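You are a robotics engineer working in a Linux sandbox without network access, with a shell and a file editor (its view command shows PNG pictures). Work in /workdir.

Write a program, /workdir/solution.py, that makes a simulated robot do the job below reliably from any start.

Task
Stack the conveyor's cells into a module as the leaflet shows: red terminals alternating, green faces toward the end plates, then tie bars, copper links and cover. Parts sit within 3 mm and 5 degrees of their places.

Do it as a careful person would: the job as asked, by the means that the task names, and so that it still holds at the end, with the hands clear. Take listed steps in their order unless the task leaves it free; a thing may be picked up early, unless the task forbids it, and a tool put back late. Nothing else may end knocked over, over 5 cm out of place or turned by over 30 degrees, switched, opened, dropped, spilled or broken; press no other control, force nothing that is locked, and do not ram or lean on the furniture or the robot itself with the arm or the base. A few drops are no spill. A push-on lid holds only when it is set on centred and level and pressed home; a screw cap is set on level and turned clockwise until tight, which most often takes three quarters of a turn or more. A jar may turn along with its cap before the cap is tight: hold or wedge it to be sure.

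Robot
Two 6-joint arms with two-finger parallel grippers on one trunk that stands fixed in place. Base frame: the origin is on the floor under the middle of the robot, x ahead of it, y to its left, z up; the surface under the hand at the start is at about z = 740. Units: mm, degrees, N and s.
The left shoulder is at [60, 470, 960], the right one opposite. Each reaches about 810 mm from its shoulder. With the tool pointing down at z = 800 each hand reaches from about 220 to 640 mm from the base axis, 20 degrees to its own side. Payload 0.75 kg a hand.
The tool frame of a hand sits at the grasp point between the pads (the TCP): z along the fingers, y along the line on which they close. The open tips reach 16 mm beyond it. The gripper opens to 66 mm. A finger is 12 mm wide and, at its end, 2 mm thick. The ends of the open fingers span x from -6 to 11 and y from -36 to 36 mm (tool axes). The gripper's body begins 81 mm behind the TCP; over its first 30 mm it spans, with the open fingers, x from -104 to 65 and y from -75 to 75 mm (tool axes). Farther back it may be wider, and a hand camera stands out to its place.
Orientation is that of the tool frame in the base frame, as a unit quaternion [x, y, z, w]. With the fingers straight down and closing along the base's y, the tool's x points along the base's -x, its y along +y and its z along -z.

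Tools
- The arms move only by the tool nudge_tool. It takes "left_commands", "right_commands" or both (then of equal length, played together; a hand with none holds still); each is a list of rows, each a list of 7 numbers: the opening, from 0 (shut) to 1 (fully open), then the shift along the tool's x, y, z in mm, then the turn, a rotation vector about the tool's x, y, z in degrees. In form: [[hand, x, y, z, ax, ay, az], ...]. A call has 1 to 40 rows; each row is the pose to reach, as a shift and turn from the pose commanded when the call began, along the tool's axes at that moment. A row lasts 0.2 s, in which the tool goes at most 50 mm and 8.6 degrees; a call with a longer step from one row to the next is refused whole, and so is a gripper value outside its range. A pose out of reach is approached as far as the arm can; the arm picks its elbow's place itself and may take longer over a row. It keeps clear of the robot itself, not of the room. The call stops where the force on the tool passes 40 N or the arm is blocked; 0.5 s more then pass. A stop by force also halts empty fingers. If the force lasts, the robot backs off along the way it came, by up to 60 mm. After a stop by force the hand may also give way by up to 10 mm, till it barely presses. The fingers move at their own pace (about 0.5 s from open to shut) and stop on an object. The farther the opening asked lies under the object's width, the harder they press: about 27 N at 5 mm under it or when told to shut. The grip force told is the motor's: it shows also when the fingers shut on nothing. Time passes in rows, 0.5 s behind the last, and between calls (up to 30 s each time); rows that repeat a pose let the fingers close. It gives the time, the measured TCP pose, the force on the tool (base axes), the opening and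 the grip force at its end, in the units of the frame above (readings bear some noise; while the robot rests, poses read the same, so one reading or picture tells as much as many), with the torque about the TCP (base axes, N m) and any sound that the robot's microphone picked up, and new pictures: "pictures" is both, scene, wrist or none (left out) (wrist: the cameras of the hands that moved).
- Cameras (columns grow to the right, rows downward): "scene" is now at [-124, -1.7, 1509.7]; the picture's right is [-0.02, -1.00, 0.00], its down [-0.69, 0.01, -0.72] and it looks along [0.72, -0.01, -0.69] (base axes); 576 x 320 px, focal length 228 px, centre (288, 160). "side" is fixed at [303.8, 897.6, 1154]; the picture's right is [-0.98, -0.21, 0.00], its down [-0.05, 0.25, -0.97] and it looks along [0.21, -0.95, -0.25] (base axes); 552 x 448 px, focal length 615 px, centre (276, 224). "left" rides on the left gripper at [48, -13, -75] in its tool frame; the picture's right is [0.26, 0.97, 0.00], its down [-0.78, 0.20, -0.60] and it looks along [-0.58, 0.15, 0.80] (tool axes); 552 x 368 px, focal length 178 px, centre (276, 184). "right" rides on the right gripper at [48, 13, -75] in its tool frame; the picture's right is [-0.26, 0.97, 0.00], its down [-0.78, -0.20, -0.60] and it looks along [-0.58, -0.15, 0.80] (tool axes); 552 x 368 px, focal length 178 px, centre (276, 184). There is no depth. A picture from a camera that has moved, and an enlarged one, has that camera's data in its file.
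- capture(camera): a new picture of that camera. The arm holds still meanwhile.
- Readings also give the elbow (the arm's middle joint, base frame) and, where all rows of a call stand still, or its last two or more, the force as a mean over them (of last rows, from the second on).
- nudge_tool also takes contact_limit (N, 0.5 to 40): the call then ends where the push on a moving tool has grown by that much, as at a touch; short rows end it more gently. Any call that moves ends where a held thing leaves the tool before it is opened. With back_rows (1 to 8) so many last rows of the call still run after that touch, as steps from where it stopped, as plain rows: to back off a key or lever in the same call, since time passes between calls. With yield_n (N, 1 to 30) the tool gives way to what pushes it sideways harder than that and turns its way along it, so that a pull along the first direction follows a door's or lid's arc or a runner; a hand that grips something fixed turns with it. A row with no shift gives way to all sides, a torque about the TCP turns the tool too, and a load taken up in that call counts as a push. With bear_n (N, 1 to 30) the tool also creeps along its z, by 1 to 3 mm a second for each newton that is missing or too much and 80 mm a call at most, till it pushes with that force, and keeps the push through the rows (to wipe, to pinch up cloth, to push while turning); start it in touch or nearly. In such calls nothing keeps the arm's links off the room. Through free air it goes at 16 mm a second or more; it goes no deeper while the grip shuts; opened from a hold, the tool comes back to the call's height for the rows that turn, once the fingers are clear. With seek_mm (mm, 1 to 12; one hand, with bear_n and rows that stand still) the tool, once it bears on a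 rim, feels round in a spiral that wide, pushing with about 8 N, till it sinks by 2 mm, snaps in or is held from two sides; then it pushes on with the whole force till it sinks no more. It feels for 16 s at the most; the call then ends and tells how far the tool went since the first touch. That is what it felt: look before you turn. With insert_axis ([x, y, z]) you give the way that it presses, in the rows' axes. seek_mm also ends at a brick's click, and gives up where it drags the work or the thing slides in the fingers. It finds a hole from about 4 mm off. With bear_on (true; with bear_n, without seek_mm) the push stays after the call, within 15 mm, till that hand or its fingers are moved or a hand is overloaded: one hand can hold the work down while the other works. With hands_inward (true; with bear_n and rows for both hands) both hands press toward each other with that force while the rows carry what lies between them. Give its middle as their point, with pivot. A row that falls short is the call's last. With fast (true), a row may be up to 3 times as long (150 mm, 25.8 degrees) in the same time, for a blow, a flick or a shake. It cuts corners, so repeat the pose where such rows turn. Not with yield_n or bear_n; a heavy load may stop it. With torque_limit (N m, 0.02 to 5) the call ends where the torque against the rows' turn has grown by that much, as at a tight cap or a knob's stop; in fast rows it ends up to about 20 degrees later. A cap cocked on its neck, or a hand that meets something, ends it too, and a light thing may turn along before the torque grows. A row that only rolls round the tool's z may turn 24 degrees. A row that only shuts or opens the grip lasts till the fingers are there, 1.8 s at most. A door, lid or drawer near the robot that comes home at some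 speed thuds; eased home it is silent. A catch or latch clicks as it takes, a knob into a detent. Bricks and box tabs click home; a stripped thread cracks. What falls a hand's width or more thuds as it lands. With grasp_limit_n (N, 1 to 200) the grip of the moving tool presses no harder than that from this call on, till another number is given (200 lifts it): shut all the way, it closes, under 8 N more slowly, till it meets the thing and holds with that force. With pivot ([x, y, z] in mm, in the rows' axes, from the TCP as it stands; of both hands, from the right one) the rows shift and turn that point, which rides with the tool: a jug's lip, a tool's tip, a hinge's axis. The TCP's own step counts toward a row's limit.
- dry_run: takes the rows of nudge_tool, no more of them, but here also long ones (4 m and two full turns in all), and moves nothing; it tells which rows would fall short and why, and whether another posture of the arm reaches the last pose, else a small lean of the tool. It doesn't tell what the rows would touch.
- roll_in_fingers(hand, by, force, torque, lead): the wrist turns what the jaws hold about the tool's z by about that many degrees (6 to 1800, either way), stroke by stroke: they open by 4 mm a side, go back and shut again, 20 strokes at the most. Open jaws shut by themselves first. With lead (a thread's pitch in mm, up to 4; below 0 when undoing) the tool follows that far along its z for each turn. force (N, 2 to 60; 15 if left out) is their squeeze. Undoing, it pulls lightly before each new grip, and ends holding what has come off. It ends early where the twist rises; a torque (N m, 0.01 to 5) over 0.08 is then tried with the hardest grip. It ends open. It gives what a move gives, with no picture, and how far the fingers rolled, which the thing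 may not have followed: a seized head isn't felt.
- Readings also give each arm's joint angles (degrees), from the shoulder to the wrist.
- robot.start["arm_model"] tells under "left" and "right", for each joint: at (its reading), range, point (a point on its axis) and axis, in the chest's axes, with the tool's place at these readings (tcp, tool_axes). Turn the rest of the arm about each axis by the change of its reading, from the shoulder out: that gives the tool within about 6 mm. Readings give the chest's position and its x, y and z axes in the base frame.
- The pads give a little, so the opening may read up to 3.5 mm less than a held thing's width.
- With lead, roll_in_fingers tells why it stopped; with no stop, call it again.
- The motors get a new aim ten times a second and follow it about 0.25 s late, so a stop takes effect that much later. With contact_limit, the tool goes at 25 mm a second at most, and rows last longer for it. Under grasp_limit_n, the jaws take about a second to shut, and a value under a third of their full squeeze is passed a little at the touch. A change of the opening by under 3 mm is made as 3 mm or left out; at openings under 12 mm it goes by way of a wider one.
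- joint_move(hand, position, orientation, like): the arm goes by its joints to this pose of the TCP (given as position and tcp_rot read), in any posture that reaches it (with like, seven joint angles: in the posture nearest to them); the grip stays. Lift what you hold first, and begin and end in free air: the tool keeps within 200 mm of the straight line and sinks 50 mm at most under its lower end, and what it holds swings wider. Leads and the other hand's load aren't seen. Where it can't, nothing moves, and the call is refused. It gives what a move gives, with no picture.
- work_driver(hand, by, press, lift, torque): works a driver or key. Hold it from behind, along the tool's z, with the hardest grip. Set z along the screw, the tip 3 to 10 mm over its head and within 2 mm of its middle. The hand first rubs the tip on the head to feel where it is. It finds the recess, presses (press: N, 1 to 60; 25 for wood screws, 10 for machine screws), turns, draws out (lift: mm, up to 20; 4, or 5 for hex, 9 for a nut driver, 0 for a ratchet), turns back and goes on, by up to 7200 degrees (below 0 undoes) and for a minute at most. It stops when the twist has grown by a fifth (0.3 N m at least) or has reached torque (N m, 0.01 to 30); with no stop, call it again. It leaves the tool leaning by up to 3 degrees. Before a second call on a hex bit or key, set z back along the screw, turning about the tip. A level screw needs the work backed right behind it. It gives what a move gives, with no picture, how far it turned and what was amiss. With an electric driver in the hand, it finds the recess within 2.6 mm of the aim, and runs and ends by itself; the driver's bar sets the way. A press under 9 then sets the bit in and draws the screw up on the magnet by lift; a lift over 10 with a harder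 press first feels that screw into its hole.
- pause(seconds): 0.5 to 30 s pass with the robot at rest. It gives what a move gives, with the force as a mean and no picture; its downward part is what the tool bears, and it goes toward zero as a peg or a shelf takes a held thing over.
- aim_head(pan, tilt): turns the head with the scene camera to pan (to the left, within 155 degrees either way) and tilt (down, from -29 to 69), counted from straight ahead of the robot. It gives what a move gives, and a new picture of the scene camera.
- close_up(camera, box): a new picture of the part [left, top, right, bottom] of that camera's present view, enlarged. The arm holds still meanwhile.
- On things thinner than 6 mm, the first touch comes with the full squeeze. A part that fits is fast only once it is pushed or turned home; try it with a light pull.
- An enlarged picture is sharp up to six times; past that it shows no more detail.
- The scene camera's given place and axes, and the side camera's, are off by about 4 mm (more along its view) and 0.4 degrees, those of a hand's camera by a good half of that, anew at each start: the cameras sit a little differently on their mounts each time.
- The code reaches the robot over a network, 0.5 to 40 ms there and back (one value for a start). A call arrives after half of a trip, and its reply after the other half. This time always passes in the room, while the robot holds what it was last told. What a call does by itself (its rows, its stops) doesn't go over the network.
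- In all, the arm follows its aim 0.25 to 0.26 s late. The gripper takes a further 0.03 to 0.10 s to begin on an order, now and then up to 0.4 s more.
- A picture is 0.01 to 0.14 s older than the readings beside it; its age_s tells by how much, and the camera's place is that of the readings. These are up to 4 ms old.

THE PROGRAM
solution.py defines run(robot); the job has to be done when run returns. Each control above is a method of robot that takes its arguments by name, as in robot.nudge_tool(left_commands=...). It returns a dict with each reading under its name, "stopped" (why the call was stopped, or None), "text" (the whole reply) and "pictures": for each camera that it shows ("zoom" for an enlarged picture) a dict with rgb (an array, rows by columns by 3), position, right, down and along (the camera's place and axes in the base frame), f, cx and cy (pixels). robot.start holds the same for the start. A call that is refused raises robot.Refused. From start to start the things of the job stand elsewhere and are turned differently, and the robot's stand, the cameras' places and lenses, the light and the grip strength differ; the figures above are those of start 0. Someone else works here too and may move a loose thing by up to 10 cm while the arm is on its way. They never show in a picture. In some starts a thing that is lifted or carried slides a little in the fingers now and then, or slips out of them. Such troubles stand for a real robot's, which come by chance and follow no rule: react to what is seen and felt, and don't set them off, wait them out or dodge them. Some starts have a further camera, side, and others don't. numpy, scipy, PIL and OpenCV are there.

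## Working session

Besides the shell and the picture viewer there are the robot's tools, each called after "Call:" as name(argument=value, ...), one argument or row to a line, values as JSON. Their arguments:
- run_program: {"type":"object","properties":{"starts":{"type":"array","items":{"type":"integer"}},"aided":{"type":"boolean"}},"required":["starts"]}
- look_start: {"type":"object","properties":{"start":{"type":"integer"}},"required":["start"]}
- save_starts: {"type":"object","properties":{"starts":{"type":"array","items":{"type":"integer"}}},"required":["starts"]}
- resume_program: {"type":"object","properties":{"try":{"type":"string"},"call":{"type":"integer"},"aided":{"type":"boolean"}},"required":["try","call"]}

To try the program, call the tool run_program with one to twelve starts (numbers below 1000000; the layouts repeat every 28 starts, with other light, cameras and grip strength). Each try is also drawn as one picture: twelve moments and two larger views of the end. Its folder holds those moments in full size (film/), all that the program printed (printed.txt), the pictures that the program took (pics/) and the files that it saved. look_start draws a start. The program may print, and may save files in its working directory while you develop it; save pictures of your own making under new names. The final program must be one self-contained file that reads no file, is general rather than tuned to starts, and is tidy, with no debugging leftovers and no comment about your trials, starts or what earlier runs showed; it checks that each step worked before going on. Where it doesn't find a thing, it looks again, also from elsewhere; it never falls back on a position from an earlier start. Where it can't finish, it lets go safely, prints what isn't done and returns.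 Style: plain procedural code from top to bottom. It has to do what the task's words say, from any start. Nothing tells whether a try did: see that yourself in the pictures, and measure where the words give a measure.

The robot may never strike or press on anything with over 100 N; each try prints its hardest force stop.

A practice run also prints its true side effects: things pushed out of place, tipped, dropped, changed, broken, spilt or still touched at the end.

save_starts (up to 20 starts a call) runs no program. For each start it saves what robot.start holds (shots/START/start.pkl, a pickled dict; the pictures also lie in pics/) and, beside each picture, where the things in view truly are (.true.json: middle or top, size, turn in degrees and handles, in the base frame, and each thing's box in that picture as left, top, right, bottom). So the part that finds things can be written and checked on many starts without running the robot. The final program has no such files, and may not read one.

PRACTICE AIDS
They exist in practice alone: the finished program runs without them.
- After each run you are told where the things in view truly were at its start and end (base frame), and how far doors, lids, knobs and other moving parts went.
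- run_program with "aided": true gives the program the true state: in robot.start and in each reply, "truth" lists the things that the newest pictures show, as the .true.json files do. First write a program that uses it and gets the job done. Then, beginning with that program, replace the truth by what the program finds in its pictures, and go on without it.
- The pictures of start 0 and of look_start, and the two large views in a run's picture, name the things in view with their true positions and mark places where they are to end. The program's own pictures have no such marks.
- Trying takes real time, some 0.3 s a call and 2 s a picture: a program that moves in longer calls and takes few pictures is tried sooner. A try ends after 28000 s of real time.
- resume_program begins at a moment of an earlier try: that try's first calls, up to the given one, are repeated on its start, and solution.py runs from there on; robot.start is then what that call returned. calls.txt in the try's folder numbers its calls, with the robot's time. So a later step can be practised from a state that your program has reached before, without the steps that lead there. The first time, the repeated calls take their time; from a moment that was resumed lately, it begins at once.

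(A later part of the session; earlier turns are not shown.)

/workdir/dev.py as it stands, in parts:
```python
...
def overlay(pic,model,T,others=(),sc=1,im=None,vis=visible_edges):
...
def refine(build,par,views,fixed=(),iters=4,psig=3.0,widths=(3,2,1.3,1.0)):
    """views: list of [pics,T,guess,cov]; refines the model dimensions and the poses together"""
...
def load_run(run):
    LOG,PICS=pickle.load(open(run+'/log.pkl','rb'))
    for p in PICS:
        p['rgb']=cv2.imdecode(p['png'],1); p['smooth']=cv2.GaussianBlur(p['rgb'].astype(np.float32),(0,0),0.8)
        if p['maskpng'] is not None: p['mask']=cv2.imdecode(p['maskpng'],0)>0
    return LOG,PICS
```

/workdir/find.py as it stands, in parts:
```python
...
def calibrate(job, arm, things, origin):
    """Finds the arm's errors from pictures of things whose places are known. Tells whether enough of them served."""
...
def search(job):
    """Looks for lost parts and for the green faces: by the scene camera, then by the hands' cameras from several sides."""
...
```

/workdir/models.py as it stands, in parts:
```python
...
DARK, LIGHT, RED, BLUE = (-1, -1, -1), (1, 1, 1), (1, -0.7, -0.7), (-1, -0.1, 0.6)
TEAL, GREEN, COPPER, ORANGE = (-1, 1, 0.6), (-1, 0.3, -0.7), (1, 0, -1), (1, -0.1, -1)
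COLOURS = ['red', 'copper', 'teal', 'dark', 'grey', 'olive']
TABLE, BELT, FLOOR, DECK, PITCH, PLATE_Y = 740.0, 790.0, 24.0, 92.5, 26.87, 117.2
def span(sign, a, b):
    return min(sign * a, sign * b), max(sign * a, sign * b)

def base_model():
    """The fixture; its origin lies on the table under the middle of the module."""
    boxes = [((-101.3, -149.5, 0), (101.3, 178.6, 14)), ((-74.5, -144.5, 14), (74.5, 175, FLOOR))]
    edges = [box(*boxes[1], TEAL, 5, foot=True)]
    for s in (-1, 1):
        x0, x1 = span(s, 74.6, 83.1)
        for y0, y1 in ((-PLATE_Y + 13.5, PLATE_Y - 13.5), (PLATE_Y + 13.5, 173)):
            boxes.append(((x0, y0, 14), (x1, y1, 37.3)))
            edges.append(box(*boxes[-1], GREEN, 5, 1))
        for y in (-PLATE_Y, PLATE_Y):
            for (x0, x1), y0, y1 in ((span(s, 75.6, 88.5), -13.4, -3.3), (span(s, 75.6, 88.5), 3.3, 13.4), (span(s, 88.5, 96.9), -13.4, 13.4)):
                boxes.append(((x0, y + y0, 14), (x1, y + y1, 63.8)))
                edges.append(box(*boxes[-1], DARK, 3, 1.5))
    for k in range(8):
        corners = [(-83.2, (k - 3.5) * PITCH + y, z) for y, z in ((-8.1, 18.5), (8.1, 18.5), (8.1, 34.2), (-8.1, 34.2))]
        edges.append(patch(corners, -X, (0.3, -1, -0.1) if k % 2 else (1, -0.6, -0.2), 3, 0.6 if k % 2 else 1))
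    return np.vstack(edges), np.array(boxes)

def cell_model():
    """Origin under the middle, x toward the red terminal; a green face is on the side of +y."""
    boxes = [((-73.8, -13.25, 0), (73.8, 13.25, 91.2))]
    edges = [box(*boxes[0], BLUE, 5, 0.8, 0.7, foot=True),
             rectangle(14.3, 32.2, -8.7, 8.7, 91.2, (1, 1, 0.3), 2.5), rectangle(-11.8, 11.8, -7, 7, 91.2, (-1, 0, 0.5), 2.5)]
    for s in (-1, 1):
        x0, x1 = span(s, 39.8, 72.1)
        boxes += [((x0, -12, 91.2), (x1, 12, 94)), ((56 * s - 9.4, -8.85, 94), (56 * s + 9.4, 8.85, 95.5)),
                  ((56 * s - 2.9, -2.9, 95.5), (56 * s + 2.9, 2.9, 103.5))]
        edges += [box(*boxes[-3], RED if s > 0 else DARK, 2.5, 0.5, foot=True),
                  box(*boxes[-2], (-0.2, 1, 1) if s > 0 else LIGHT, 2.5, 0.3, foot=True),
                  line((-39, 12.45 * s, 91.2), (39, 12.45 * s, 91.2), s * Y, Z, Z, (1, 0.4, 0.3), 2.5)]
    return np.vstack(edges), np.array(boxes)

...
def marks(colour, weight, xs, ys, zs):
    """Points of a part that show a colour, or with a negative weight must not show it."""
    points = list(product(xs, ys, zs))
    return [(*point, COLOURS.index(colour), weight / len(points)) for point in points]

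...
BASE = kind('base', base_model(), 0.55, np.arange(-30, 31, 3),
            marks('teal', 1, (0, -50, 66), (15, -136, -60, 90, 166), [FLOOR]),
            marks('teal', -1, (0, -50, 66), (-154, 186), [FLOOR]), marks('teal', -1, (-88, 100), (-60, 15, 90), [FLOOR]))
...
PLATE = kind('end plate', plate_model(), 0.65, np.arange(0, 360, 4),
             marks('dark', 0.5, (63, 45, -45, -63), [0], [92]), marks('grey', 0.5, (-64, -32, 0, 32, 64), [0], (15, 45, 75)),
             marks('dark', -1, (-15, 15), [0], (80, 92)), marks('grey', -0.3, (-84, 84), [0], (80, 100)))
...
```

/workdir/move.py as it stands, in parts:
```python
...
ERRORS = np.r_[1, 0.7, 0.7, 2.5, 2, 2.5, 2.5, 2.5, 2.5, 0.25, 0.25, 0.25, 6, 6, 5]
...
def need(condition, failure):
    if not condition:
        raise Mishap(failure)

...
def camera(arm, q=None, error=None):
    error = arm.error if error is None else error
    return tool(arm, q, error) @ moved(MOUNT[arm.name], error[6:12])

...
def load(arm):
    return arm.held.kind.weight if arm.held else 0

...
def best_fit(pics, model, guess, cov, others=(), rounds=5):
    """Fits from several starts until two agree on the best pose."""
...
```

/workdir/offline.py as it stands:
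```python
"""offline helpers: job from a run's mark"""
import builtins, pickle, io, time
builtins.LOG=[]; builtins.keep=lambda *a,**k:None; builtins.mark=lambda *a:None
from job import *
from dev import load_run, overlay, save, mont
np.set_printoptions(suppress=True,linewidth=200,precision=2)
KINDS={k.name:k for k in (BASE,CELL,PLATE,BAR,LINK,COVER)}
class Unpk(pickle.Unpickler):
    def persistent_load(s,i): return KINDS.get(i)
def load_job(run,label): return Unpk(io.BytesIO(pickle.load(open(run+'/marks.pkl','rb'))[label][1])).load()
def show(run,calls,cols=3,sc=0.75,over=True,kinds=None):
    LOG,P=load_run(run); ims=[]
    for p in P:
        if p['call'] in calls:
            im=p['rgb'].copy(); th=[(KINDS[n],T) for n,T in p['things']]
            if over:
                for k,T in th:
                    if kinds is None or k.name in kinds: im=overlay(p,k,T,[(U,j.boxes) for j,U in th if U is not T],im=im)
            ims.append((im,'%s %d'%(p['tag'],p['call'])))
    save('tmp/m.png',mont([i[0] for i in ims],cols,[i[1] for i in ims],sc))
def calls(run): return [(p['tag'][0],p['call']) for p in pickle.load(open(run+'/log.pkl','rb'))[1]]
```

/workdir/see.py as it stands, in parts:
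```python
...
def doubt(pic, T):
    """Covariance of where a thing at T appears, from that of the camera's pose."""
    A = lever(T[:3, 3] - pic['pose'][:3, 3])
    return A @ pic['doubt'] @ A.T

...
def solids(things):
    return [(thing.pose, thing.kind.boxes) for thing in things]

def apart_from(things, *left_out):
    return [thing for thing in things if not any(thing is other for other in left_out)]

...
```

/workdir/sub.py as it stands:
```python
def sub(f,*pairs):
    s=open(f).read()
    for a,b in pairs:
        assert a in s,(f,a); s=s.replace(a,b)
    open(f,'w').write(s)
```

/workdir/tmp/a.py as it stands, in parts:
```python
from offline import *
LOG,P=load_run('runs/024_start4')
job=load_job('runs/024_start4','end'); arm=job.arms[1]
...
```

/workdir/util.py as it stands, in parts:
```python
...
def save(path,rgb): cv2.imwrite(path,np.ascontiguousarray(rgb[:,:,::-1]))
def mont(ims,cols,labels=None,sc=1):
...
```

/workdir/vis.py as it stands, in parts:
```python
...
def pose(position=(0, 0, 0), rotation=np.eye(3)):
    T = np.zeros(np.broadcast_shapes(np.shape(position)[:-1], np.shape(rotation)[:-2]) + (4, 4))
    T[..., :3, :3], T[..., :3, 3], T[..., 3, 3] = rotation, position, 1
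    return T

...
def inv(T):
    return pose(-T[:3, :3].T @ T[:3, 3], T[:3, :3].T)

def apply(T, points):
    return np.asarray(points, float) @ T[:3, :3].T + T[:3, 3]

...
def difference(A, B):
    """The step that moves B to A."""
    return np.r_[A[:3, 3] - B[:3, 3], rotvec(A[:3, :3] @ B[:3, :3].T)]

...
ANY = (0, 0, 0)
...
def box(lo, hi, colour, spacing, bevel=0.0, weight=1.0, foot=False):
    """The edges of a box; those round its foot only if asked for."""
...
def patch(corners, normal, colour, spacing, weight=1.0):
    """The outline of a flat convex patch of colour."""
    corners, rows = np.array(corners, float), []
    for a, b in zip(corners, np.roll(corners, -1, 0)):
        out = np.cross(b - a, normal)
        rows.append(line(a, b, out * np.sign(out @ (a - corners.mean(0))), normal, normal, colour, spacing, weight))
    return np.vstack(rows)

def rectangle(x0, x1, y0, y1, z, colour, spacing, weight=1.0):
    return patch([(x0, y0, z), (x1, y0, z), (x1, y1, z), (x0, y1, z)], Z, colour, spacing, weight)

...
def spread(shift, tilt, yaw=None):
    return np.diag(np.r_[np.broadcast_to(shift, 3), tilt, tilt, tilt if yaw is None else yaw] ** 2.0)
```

View /workdir/tmp/m.png

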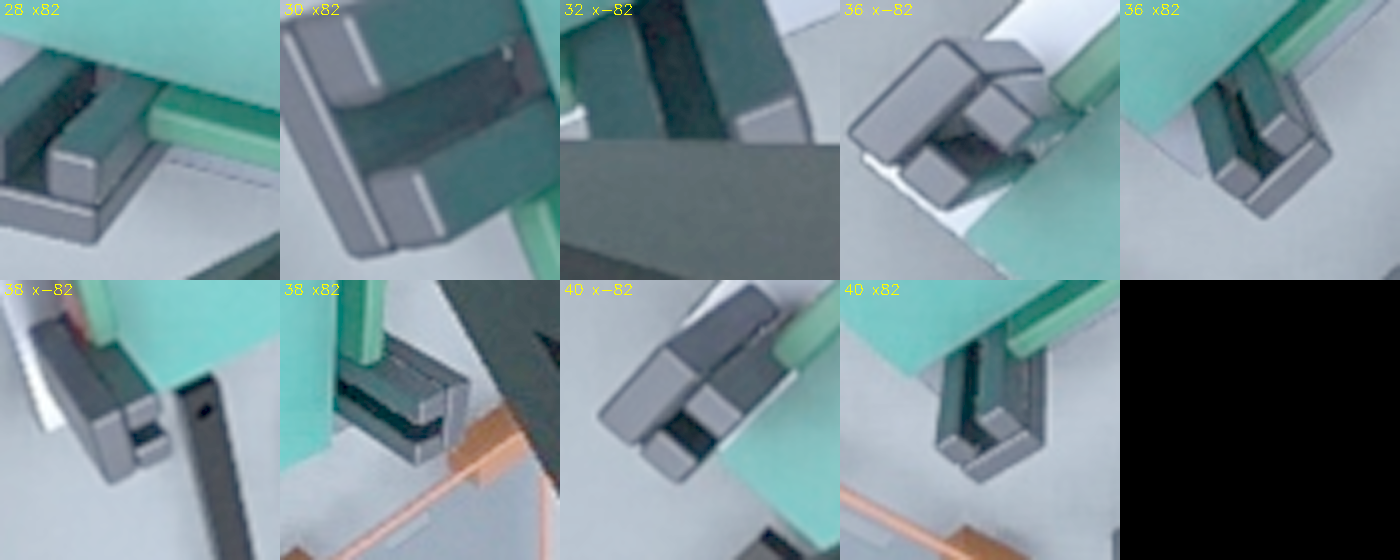

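```bash
cd /workdir && cat > a1.py <<'E'
from offline import *
ims=[]
for run,c in (('runs/026_start9',420),('runs/026_start15',167)):
    LOG,P=load_run(run); job=load_job(run,'s1'); p=[p for p in P if p['call']==c][0]; B=job.base.pose; pl=job.stack[0]
    T,share,inf=best_fit([p],BASE,B,doubt(p,B),solids(apart_from(job.things,job.base)))
    p['pose']=B@inv(T)@p['pose']
    im=overlay(p,BASE,B,solids([pl]),sc=2); im=overlay(p,PLATE,pl.home,[],sc=2,im=im); ims.append(im)
    for cov in (spread((1.5,1.5,0.1),0.05,1),spread(2,2,1)):
        U,sh,inf=best_fit([p],PLATE,pl.home,cov,solids([job.base]),8); print(sh,difference(U,pl.home),apply(U,(0,0,92))-apply(pl.home,(0,0,92)))
save('tmp/m.png',mont(ims,1,['a','b'],1.0))
E
python3 a1.py
```

```text
0.9031607619050247 [-0.44  3.05 -0.06  0.01 -0.   -0.1 ] [-0.44  3.03 -0.06]
0.9397219554827031 [ 0.49  0.89 -1.26 -1.37 -0.63 -0.17] [-0.52  3.08 -1.29]
0.8946404938622154 [-0.4   2.67 -0.03  0.03 -0.01  0.16] [-0.41  2.62 -0.03]
0.9526002887086067 [ 0.92  0.88 -1.5  -1.12 -0.93  0.11] [-0.57  2.67 -1.53]
```

View /workdir/tmp/m.png

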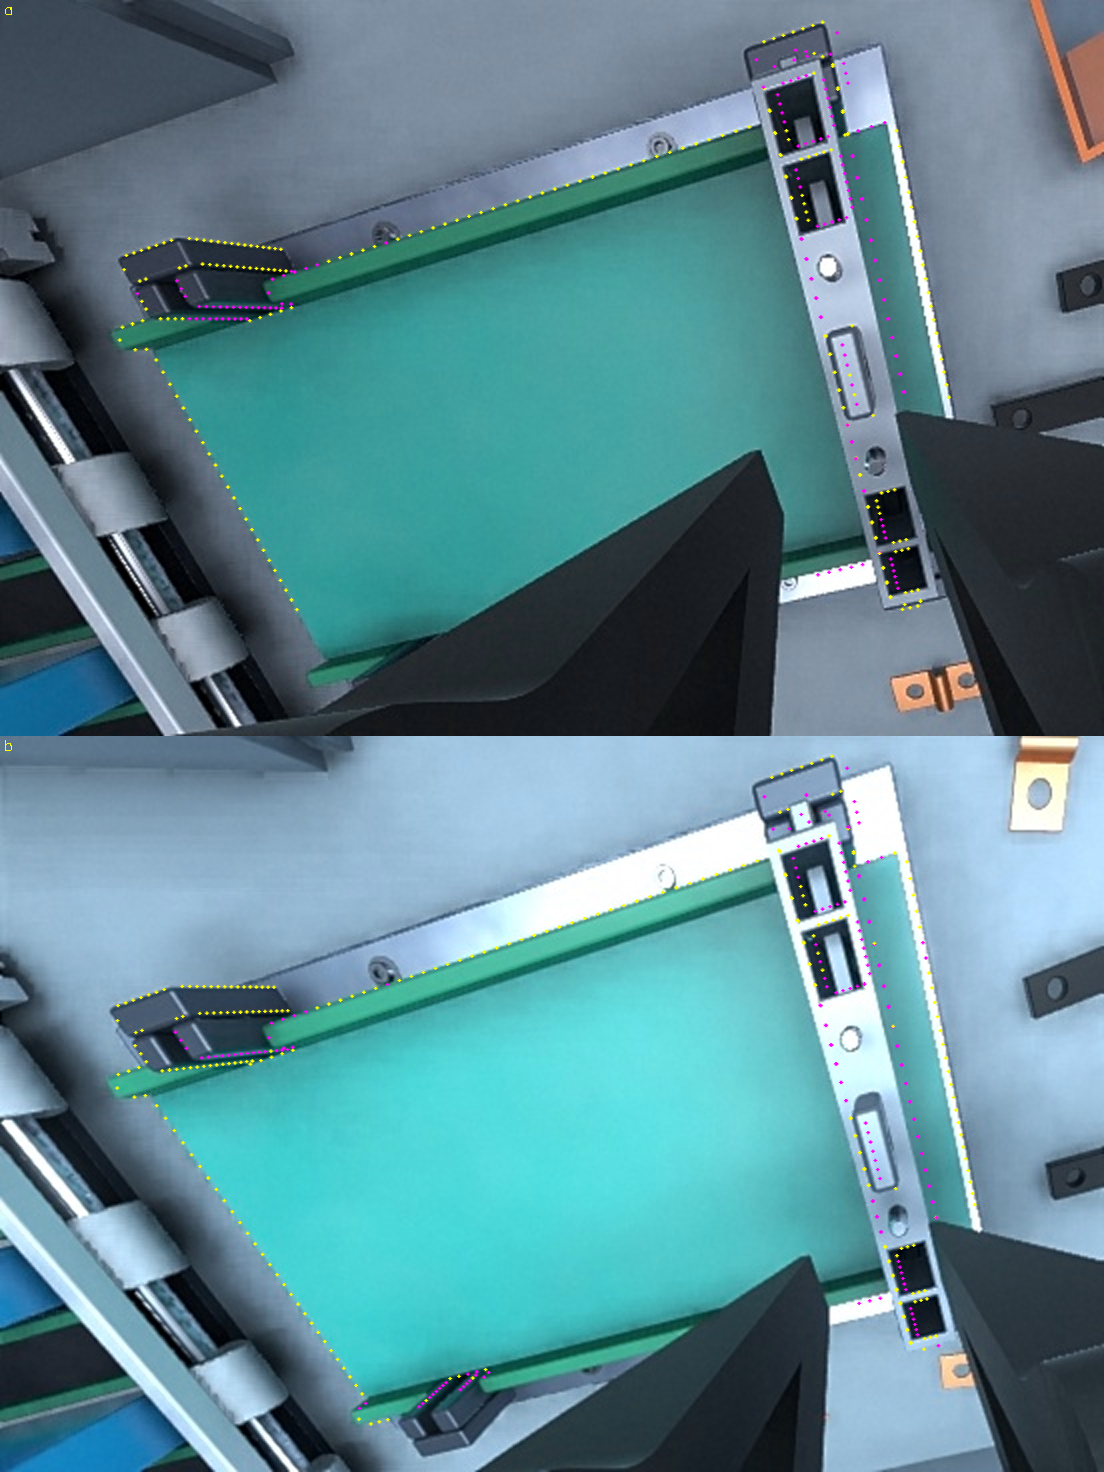

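```bash
cd /workdir && python3 - <<'E'
from sub import sub
sub('models.py',("TEAL, GREEN, COPPER, ORANGE = (-1, 1, 0.6)","TEAL, GREEN, COPPER, ORANGE = (-1, 0.65, 0.3)"))
E
python3 a1.py
```

```text
0.9208767082665837 [-0.77 -0.06  0.03  0.04  0.    0.02] [-0.77 -0.12  0.03]
0.9432105704898757 [-0.06  2.07  0.12  1.42 -0.52 -0.02] [-0.89 -0.21  0.09]
0.9439624284267725 [-0.94  0.18  0.04  0.03 -0.    0.16] [-0.95  0.13  0.04]
0.9561390928436835 [ 0.6   2.1   0.9   1.29 -1.04  0.15] [-1.07  0.02  0.86]
```

View /workdir/tmp/m.png

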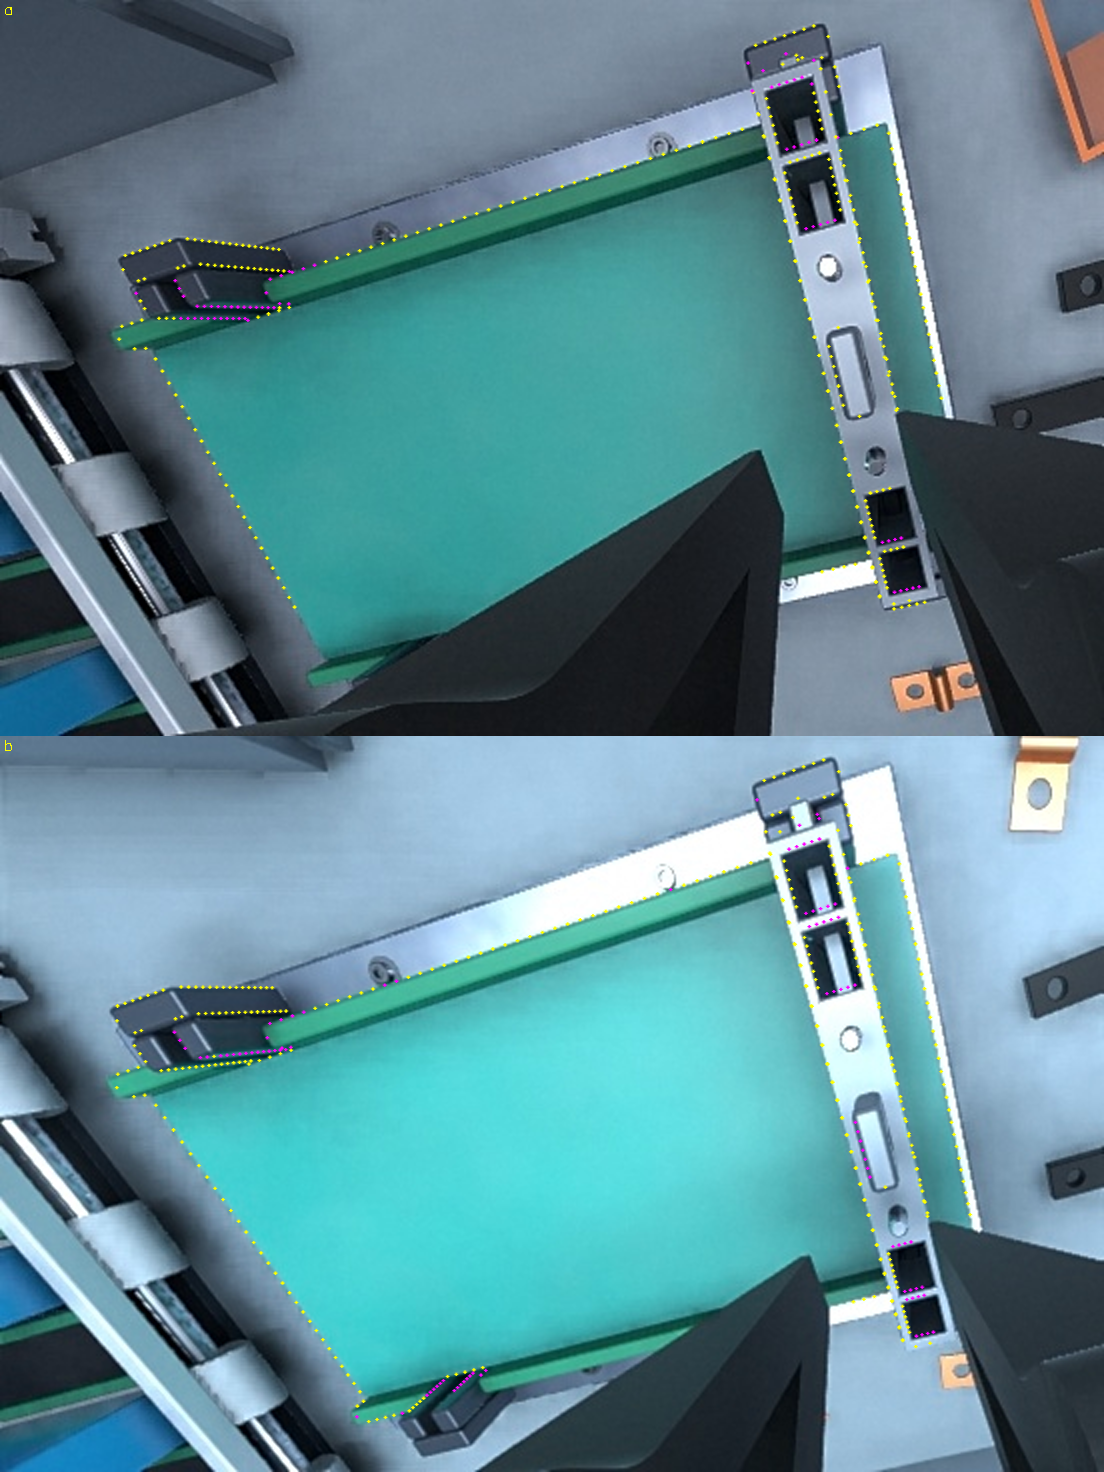

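```bash
cd /workdir && cat g_base.py | head -50; python3 - <<'E'
import re,glob,numpy as np
np.set_printoptions(suppress=True,linewidth=200,precision=2)
D={}
for f in glob.glob('runs/02[46]_start*/out.txt'):
    kind=None; first=False
    for l in open(f):
        if l.startswith('PLAN'):
            kind=[k for k in ('cell','plate','bar','link','cover') if k in l][0]+('x' if re.search(r'L\d+x',l) else ''); first=True
        m=re.match(r'  held ([\d.]+) \[(.*?)\]',l)
        if m and first:
            D.setdefault(kind,[]).append(np.r_[float(m[1]),np.array(m[2].split(),float)]); first=False
for k,v in D.items():
    v=np.array(v); print(k,len(v),'median',np.median(v,0),'mad',1.48*np.median(abs(v-np.median(v,0)),0),'max',abs(v).max(0))
print(np.array(D['plate']))
E
```

```text
from dev import *
TEAL=(-1,1,0.6); GREEN=(-1,0.3,-0.7); DARK=(-1,-1,-1); RED=(1,-0.6,-0.2)
def build(sx,y0,y1,h0,fx,f0,f1,h1,rin,rout,hr,py,pw,sw,cin,cout,bout,hp,pitch,mz0,mz1,mw):
    B=[((-sx,y0,0),(sx,y1,h0)),((-fx,f0,h0),(fx,f1,h1))]
    E=[box(*B[0],ANY,8,1,0.3,True),box(*B[1],TEAL,5,0,1,True)]
    for s in(-1,1):
        sp=lambda a,b:(min(s*a,s*b),max(s*a,s*b))
        for ya,yb in((-py+pw,py-pw),(py+pw,f1)):
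            x=sp(rin,rout); B.append(((x[0],ya,h0),(x[1],yb,hr))); E.append(box(*B[-1],GREEN,5,1,1,True))
        for y in(-py,py):
            for x,ya,yb in((sp(cin,cout),y-pw,y-sw),(sp(cin,cout),y+sw,y+pw),(sp(cout,bout),y-pw,y+pw)):
                B.append(((x[0],ya,h0),(x[1],yb,hp))); E.append(box(*B[-1],DARK,3,1.5))
    for i in range(8):
        y=(i-3.5)*pitch
        E.append(patch([(-rout,y-mw,mz0),(-rout,y+mw,mz0),(-rout,y+mw,mz1),(-rout,y-mw,mz1)],-X,RED if i%2==0 else (0.3,-1,-0.1),3))
    return np.vstack(E),np.array(B)
par={'sx': 100.7, 'y0': -149.8, 'y1': 178.7, 'h0': 12.9, 'fx': 73.8, 'f0': -145.3, 'f1': 174.2, 'h1': 22.5, 'rin': 75.0, 'rout': 81.8, 'hr': 35.6, 'py': 117.2, 'pw': 13.1, 'sw': 4.1, 'cin': 75.7, 'cout': 88.0, 'bout': 95.4, 'hp': 62.7, 'pitch': 26.9, 'mz0': 16.9, 'mz1': 31.2, 'mw': 8.4}
if __name__=='__main__':
    L=pickle.load(open('runs/008_start0/log.pkl','rb'))
    T0=pose((458.8,-187.5,740)); views=[]
    import time
    for g in groups(L,'base'):
        for p in g: p['mask']=darkmask(p)
        c=camcov(g[0],T0); t=time.time()
        T,sh,_=fit(g[:1],build(**par),T0,c); T,sh2,_=fit(g,build(**par),T,c/100)
        print(sh,sh2,difference(T,T0),time.time()-t); views.append([g,T,T0,c])
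    for f in ['runs/003_start0/pics/007_zoom.png','runs/005_start0/pics/006_zoom.png']:
        g=[as_picture(load(f))]; c=camcov(g[0],T0,3,.3); T,sh,_=fit(g,build(**par),T0,c); print(sh,difference(T,T0)); views.append([g,T,T0,c])
    par=refine(build,par,views,iters=8)
    save('tmp/m.png',mont([overlay(v[0][-1],build(**par),v[1]) for v in views[1:10]],3))
platex 11 median [ 0.94  1.02 -0.03  0.23 -0.14  0.36  0.25] mad [0.03 0.99 1.01 0.86 0.38 0.31 0.36] max [0.99 2.3  1.63 3.   0.83 2.22 0.49]
plate 22 median [ 0.88  0.68  0.   -0.32  0.01  0.88  0.17] mad [0.03 0.95 0.56 0.84 0.33 0.79 0.26] max [0.95 3.77 2.89 3.8  1.6  1.74 0.64]
link 24 median [ 0.97 -0.19 -0.1  -0.08 -0.12 -0.29 -0.06] mad [0.01 0.38 0.1  0.25 0.27 0.38 0.22] max [0.98 1.74 0.33 0.82 0.74 1.13 0.38]
cell 62 median [ 0.84  0.07 -0.31  0.15 -0.04  0.21  0.06] mad [0.02 0.44 0.99 0.28 0.58 0.23 0.21] max [0.91 1.41 2.91 1.04 1.8  0.88 0.63]
bar 6 median [ 0.98 -0.92 -0.31  1.1   0.48  0.08 -0.1 ] mad [0.01 0.26 0.06 0.69 0.1  0.3  0.1 ] max [0.99 1.13 0.36 2.41 0.68 0.67 0.33]
cover 2 median [ 0.96  0.12 -0.52 -0.45  0.34  0.25 -0.01] mad [0.04 0.17 0.01 0.02 0.02 0.5  0.11] max [0.98 0.23 0.52 0.47 0.36 0.59 0.09]
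[[ 0.91  0.99  0.34 -0.91 -0.07  1.42  0.17]
 [ 0.87  0.68  0.4  -1.05 -0.04  1.    0.12]
 [ 0.94  0.34 -2.2   0.49  1.08  0.3   0.5 ]
 [ 0.88  1.11  0.45 -0.39 -0.28  1.23 -0.12]
 [ 0.9   1.47  0.27  0.41  0.17 -0.04 -0.39]
 [ 0.86 -1.01 -2.25  0.44  1.25 -0.07  0.17]
 [ 0.84 -1.33 -2.4   0.83  1.35 -0.12 -0.04]
 [ 0.88  0.56 -0.16 -0.45 -0.09  0.76  0.05]
 [ 0.9   0.22 -1.25  1.07  0.2  -0.19  0.64]
 [ 0.76  1.64  0.33  0.6  -0.36  1.58  0.29]
 [ 0.67 -3.21  0.33 -0.1  -0.41 -0.5  -0.06]
 [ 0.88  1.3   0.42 -0.62 -0.43  1.24  0.2 ]
 [ 0.86 -1.42 -0.17 -2.24  0.13 -0.46 -0.12]
 [ 0.83  0.72 -0.02 -0.98 -0.04  0.87 -0.01]
 [ 0.95 -3.77 -0.36  3.8   0.07 -0.27  0.16]
 [ 0.89  1.77 -1.98  0.23  0.8   1.74  0.34]
 [ 0.88  1.35 -2.89 -0.35  1.6   1.32  0.54]
 [ 0.9   0.54  0.8  -0.04 -0.68  0.89  0.11]
 [ 0.9  -0.02  0.13 -0.73 -0.04  0.81  0.43]
 [ 0.85  0.68  0.17 -0.7   0.06  1.01  0.07]
 [ 0.92  1.39 -0.57 -0.29  0.26  1.41  0.42]
 [ 0.92  1.02  0.02 -0.82 -0.09  1.12  0.33]]
```

```bash
cd /workdir && cat > a2.py <<'E'
"""refine the base's dims on calibration pictures"""
from offline import *
import dev, models as M
def build(fx,f0,f1,h0,h1,rin,rout,hr,r1,pw,sw,cin,cout,bout,hp,mz0,mz1,mw,sx,y0,y1,py):
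    boxes=[((-sx,y0,0),(sx,y1,h0)),((-fx,f0,h0),(fx,f1,h1))]
    edges=[box(*boxes[1],TEAL,5,foot=True),box(*boxes[0],ANY,8,1,0.3,True)]
    for s in (-1,1):
        x0,x1=span(s,rin,rout)
        for a,b in ((-py+pw,py-pw),(py+pw,r1)):
            boxes.append(((x0,a,h0),(x1,b,hr))); edges.append(box(*boxes[-1],GREEN,5,1))
        for y in (-py,py):
            for (x0,x1),a,b in ((span(s,cin,cout),-pw,-sw),(span(s,cin,cout),sw,pw),(span(s,cout,bout),-pw,pw)):
                boxes.append(((x0,y+a,h0),(x1,y+b,hp))); edges.append(box(*boxes[-1],DARK,3,1.5))
    for k in range(8):
        corners=[(-rout-0.1,(k-3.5)*PITCH+y,z) for y,z in ((-mw,mz0),(mw,mz0),(mw,mz1),(-mw,mz1))]
        edges.append(patch(corners,-X,(0.3,-1,-0.1) if k%2 else (1,-0.6,-0.2),3,0.6 if k%2 else 1))
    return np.vstack(edges),np.array(boxes)
par=dict(fx=74.5,f0=-144.5,f1=175,h0=14,h1=24,rin=74.6,rout=83.1,hr=37.3,r1=173,pw=13.4,sw=3.3,cin=75.6,cout=88.5,bout=96.9,hp=63.8,mz0=18.5,mz1=34.2,mw=8.1,sx=101.3,y0=-149.5,y1=178.6,py=117.2)
if __name__=='__main__':
    views=[]
    for run in ['026_start6','026_start8','026_start9','026_start15','024_start0','024_start3','024_start4','024_start5']:
        LOG,P=load_run('runs/'+run); job=load_job('runs/'+run,'s0'); B=job.base.pose; n=pickle.load(open('runs/'+run+'/marks.pkl','rb'))['s0'][0]
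        for p in P:
            if p['tag']=='right' and p['call']<=n:
                c=doubt(p,B)+spread(2,0.3)
                T,sh,_=best_fit([p],BASE,B,c,solids(apart_from(job.things,job.base)))
                if sh>0.6: views.append([[p],T,T,c])
    print(len(views))
    par=dev.refine(build,par,views,fixed=('h1','py'),iters=8)
    pickle.dump((par,views),open('tmp/baseviews.pkl','wb'))
E
time python3 a2.py
```

```text
58
fx=74.47(0.08) f0=-144.64(0.05) f1=174.46(0.11) h0=15.87(0.17) rin=73.94(0.03) rout=83.42(0.03) hr=37.23(0.11) r1=172.99(0.16) pw=13.32(0.02) sw=-4.29(0.03) cin=75.35(0.02) cout=88.47(0.03) bout=97.06(0.02) hp=63.39(0.10) mz0=19.99(0.20) mz1=37.83(0.18) mw=8.83(0.09) sx=100.73(0.05) y0=-148.54(0.07) y1=178.98(0.16) rms 0.57
real	0m16.084s
user	0m27.652s
sys	0m0.903s
```

```bash
cd /workdir && python3 - <<'E'
from sub import sub
sub('a2.py',("""            for (x0,x1),a,b in ((span(s,cin,cout),-pw,-sw),(span(s,cin,cout),sw,pw),(span(s,cout,bout),-pw,pw)):
                boxes.append(((x0,y+a,h0),(x1,y+b,hp))); edges.append(box(*boxes[-1],DARK,3,1.5))
""","""            x0,x1=span(s,cin,bout); boxes.append(((x0,y-pw,h0),(x1,y+pw,hp))); edges.append(box(*boxes[-1],DARK,2.5,1.5))
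            edges.append(rectangle(*span(s,cin,cout),y-sw,y+sw,hp,DARK,2.5))
"""),("sw=3.3","sw=4"),("h0=14","h0=15.5"),("mz0=18.5,mz1=34.2","mz0=20,mz1=37"))
E
cat >> a2.py <<'E'
    e,b=build(**par); m=SimpleNamespace(edges=e,boxes=b)
    save('tmp/m.png',mont([overlay(v[0][-1],m,v[1],sc=1.4) for v in views[2:50:9]],2))
E
time python3 a2.py
```

```text
58
fx=74.34(0.08) f0=-144.59(0.05) f1=174.61(0.11) h0=15.50(0.17) rin=73.95(0.03) rout=83.44(0.03) hr=37.02(0.11) r1=172.93(0.15) pw=13.29(0.02) sw=4.10(0.02) cin=75.43(0.02) cout=87.43(0.05) bout=97.05(0.02) hp=63.30(0.10) mz0=19.86(0.20) mz1=37.79(0.17) mw=8.85(0.09) sx=100.84(0.05) y0=-148.54(0.07) y1=179.30(0.16) rms 0.53
real	0m15.616s
user	0m26.934s
sys	0m0.831s
```

View /workdir/tmp/m.png

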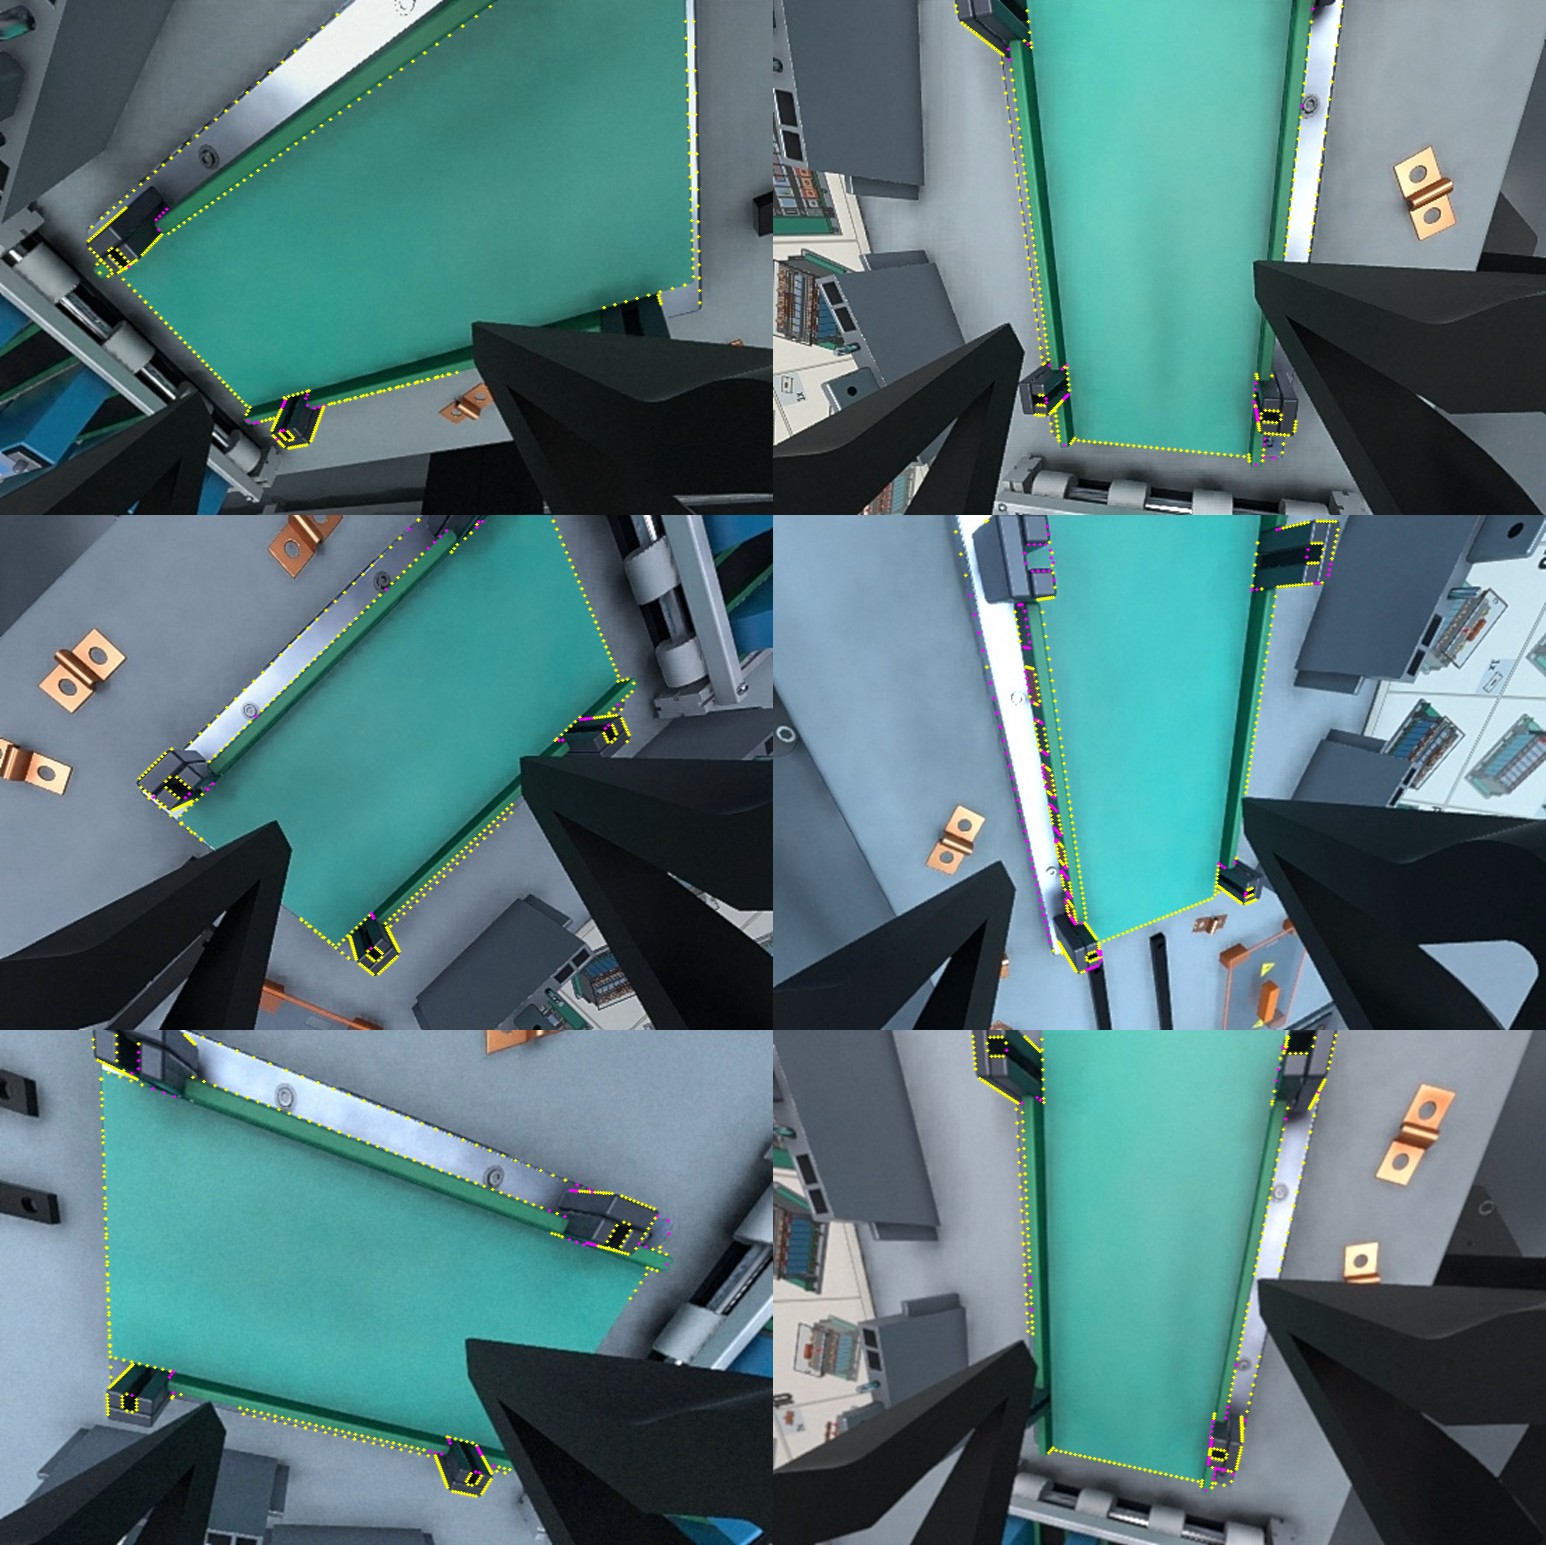

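```bash
cd /workdir && python3 - <<'E'
from sub import sub
s=open('models.py').read()
a=s.index('def base_model'); b=s.index('def cell_model')
s=s[:a]+'''def base_model():
    """The fixture; its origin lies on the table under the middle of the module."""
    boxes = [((-100.8, -148.6, 0), (100.8, 179.2, 15.6)), ((-74.3, -144.6, 15.6), (74.3, 174.6, FLOOR))]
    edges = [box(*boxes[0], ANY, 8, 1, 0.3, True), box(*boxes[1], TEAL, 5, foot=True)]
    for s in (-1, 1):
        x0, x1 = span(s, 74, 83.4)
        for y0, y1 in ((-PLATE_Y + 13.3, PLATE_Y - 13.3), (PLATE_Y + 13.3, 173)):
            boxes.append(((x0, y0, 15.6), (x1, y1, 37.2)))
            edges.append(box(*boxes[-1], GREEN, 5, 1))
        x0, x1 = span(s, 75.4, 97)
        for y in (-PLATE_Y, PLATE_Y):
            boxes.append(((x0, y - 13.3, 15.6), (x1, y + 13.3, 63.4)))
            edges += [box(*boxes[-1], DARK, 2.5, 1.5), rectangle(*span(s, 75.4, 87.5), y - 4.1, y + 4.1, 63.4, DARK, 2.5)]
    for k in range(8):
        corners = [(-83.5, (k - 3.5) * PITCH + y, z) for y, z in ((-8.6, 19.8), (8.6, 19.8), (8.6, 36.5), (-8.6, 36.5))]
        edges.append(patch(corners, -X, (0.3, -1, -0.1) if k % 2 else (1, -0.6, -0.2), 3, 0.6 if k % 2 else 1))
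    return np.vstack(edges), np.array(boxes)

'''+s[b:]
open('models.py','w').write(s)
E
cat > a3.py <<'E'
"""replay the calibrations"""
from offline import *
import find as F, move as MV, sys
runs=['026_start6','026_start8','026_start9','026_start15','024_start0','024_start3','024_start4','024_start5']
for run in runs:
    LOG,P=load_run('runs/'+run); job=load_job('runs/'+run,'s0'); n=pickle.load(open('runs/'+run+'/marks.pkl','rb'))['s0'][0]
    arm=job.arms[1]; old=arm.error; arm.error=np.zeros(15); arm.spread=np.diag(ERRORS**2); arm.offset=pose()
    pics=iter([p for p in P if p['tag']=='right' and p['call']<=n])
    def view_from(job,arm,*a):
        p=next(pics,None); need(p is not None,'x'); job.p=p; arm.q=p['q']
    def wrist_picture(job,arm,*a):
        p=job.p; eye=camera(arm)
        slope = np.array([difference(camera(arm, error=arm.error + 0.1 * e), eye) / 0.1 for e in np.eye(15)]).T
        p.update(pose=eye, doubt=slope @ arm.spread @ slope.T + spread(1, 0.3)); return p
    F.view_from,F.wrist_picture=view_from,wrist_picture; job.robot=SimpleNamespace(Refused=KeyboardInterrupt)
    print(run); F.calibrate(job,arm,[job.base],job.base.pose); print(old)
E
time python3 a3.py; grep -A10 "^== seen" runs/026_start9/out.txt | head -3; grep -h "^\[" runs/02[46]_start*/out.txt | awk '{print $NF}' | xargs
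```

```text
026_start6
  right 0.89 [ 1.6 -1.1 -2.9 -0.4 -0.8 -2.8]
  right 0.77 [-1.9  3.1  1.  -0.3 -0.3 -0. ]
  right 0.91 [ 0.6 -2.5 -1.1 -0.2  0.1  0.1]
  right 0.89 [ 0.8 -1.1  0.3  0.1 -0.1  0.1]
  right 0.82 [ 0.5  0.3 -0.1  0.1 -0.  -0. ]
  right 0.9 [ 0.2  0.3 -0.2  0.1 -0.1  0. ]
  right 0.76 [-0.3  0.1 -0.4  0.3  0.1  0.2]
  right 0.92 [ 0.3  0.4  0.2  0.   0.  -0.1]
[-0.08  0.01  0.14  1.17  0.35 -2.94  2.61  0.59 -2.99  0.11 -0.09 -0.03  8.36 -1.64  0.73] 0.5329183636247279
[-0.28 -0.06  0.18  1.2   0.37 -3.17  2.69  0.23 -3.33  0.07 -0.11 -0.02  7.3  -0.34 -0.08]
026_start8
  right 0.91 [-3.2 -0.8  0.3 -0.7 -1.5  6.5]
  right 0.84 [ 0.4 -2.1 -0.1 -0.6 -0.5 -0.4]
  right 0.9 [ 0.7 -1.  -0.2 -0.3  0.4  0.2]
  right 0.89 [-0.1 -0.3 -0.3  0.2 -0.1  0.1]
  right 0.84 [ 0.3 -0.2 -0.   0.2  0.  -0. ]
  right 0.91 [-0.   0.3 -0.1 -0.1 -0.  -0.1]
  right 0.82 [-0.3 -1.  -0.7  0.1 -0.1  0. ]
  right 0.89 [-0.   0.   0.2 -0.1 -0.  -0. ]
[-0.17 -0.03 -0.05  1.59  0.81  5.96 -0.89 -0.82  0.38  0.06 -0.14  0.04 10.23 -2.   -0.51] 0.663021500822864
[-0.3  -0.15  0.04  1.59  0.75  5.81 -0.89 -1.24  0.19 -0.01 -0.15  0.05  9.51 -1.23 -1.28]
026_start9
  right 0.91 [  0.  -19.2   3.2  -4.3  -2.2   1.3]
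  right 0.88 [ 1.4 -2.3  0.  -0.4 -0.2 -0.1]
  right 0.85 [ 2.6  0.  -0.2  0.   0.3  0. ]
  right 0.9 [ 0.5  1.3 -0.4  0.2 -0.3  0.2]
  right 0.91 [-0.4 -0.6 -0.2 -0.4  0.  -0.1]
  right 0.82 [-0.5  0.3 -1.5  0.5 -0.1  0.1]
  right 0.93 [ 0.3  0.6  0.1 -0.1 -0.1 -0.1]
view_from: x
[-0.83 -0.1  -0.1   4.93 -0.3  -0.67 -3.46 -1.45  4.02 -0.09 -0.08 -0.    8.33 -6.6  -0.78] 0.7158902380447975
[-0.81 -0.22  0.08  4.95 -0.49 -0.66 -4.05 -1.59  4.34 -0.14  0.02 -0.    8.23 -7.08 -0.39]
026_start15
  right 0.9 [-8.8  5.6 -3.3  0.9  2.1  1.7]
  right 0.84 [-0.   3.   0.9  0.2 -0.3 -0.1]
  right 0.9 [-1.4 -2.4 -0.2 -0.   0.3  0.2]
  right 0.89 [-0.1 -1.2 -0.2  0.2 -0.  -0. ]
  right 0.84 [-0.  -0.6 -1.8 -0.   0.1 -0.1]
  right 0.89 [ 0.   0.2 -0.  -0.   0.  -0.1]
  right 0.79 [ 0.6 -0.8  0.   0.  -0.1  0. ]
  right 0.92 [ 0.1 -0.2 -0.1 -0.1  0.  -0.1]
[ 0.35 -0.08  0.17 -2.16 -1.12  2.26  2.6  -0.11 -3.91 -0.14  0.02  0.03 -2.48  0.58 -0.55] 0.47520827477467553
[ 0.22 -0.17  0.27 -2.15 -1.19  2.07  2.64 -0.58 -4.04 -0.21  0.01  0.03 -3.09  1.5  -0.96]
024_start0
  right 0.88 [ -5.1 -13.4  -1.6  -2.8   0.2  -0.1]
  right 0.86 [-0.2  2.6  1.8 -0.1 -0.3 -0.2]
  right 0.85 [-2.1 -2.2 -0.7 -0.4  0.5  0.2]
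  right 0.89 [-0.3  0.4  0.1  0.2 -0.1  0. ]
  right 0.88 [-0.4  0.  -0.3 -0.3  0.1  0. ]
  right 0.74 [ 0.4 -0.  -0.9  0.1 -0.1 -0.2]
  right 0.9 [ 0.2  0.3  0.3  0.1 -0.   0. ]
view_from: x
[-0.47 -0.34  0.4   2.48 -1.75 -1.28  1.91  0.81 -0.92 -0.08  0.01 -0.02  6.02 -3.33 -0.59] 0.6237192662729639
[-0.74 -0.11  0.27  2.5  -1.81 -1.54  1.3   0.5  -1.4  -0.13  0.12 -0.02  4.22 -1.83 -2.28]
024_start3
  right 0.89 [14.4 -0.5  0.5 -1.1 -3.4  0.1]
  right 0.87 [-3.5  4.7  1.9 -0.1  0.  -0.2]
  right 0.79 [ 0.6  0.4 -0.4 -0.   0.2 -0. ]
  right 0.93 [ 0.  -0.1 -0.2  0.  -0.   0.1]
  right 0.88 [-0.4  0.2  0.4 -0.1  0.1 -0.1]
  right 0.89 [-0.2  0.   0.   0.1 -0.   0. ]
view_from: x
view_from: x
[-0.32  0.14 -0.33  2.6   2.36 -0.87  3.43  2.36 -0.17 -0.13  0.13 -0.02 11.25 -6.3  -0.22] 0.36374210103553434
[-0.62  0.15 -0.18  2.64  2.21 -1.19  2.62  2.41 -0.3  -0.09  0.25 -0.02 10.21 -4.47 -1.92]
024_start4
  right 0.89 [-5.6 -5.6 -0.2 -1.4 -0.2  2.9]
  right 0.79 [ 2.4  0.9  1.  -0.  -0.4 -0.3]
  right 0.91 [ 1.4  0.  -0.3  0.   0.3  0.1]
  right 0.88 [ 0.  -0.6 -0.4 -0.  -0.2 -0.2]
  right 0.84 [ 0.2 -0.1 -0.2  0.  -0.1  0. ]
  right 0.9 [ 0.8  0.1  0.2 -0.1 -0.3 -0.1]
  right 0.82 [ 0.2 -0.3 -0.1  0.1 -0.1  0.1]
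  right 0.92 [ 0.3  0.2  0.3 -0.  -0.1 -0. ]
[-0.18 -0.21  0.21  0.95 -0.81  2.65 -1.5   0.23  1.19 -0.17 -0.08  0.02  4.09 -3.22 -0.11] 0.49733882178142935
[-0.24 -0.22  0.32  0.94 -0.82  2.53 -0.83 -0.59  1.02 -0.23 -0.2   0.03  3.8  -1.66 -2.84]
024_start5
  right 0.84 [ 1.1  6.4 -1.5  1.   0.7 -2. ]
  right 0.86 [ 0.   2.9  0.1 -0.3  0.   0. ]
  right 0.78 [ 0.7 -0.9 -1.2 -0.1  0.1 -0.1]
  right 0.89 [ 0.9  0.1  0.8  0.2 -0.1  0.1]
  right 0.89 [-0.2  0.5  0.3  0.1  0.1 -0. ]
  right 0.9 [ 0.1  0.3  0.1  0.2  0.  -0. ]
view_from: x
view_from: x
[ 0.35  0.16 -0.18 -0.87  0.02 -1.41  1.22  2.84 -1.18  0.19 -0.08 -0.03 -1.13 -6.11  0.48] 0.448538575541872
[ 0.03  0.34 -0.12 -0.82 -0.1  -1.69  0.54  3.47 -1.49  0.31  0.03 -0.04 -2.16 -3.99 -0.62]
== seen call 9 t 9 wall 23 cpu 7 {'joint_move': 9, 'aim_head': 2, 'close_up': 4}
  travel left 117.0 [[-10.0, 97.0, 93.0], [-10.0, 97.0, 93.0], [18.0, 72.0, 90.0], [18.0, 72.0, 90.0]]
  left 0.84 [-10.7 -20.8   3.   -4.3   1.1   1.4]
1.7090238290040312 0.6885385464915506 1.1229229257782156 0.5070306189866496 1.5384991204312322 0.8655706534017272 1.301162133404147 0.5261874054315608 1.1726989372721213 0.5543939333163758 1.239501318395001 0.5024590391454166 1.3589927164883984 0.5071067746661032 1.0469930334630868 0.5232145193859722
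real	0m13.658s
user	0m23.142s
sys	0m0.660s
```

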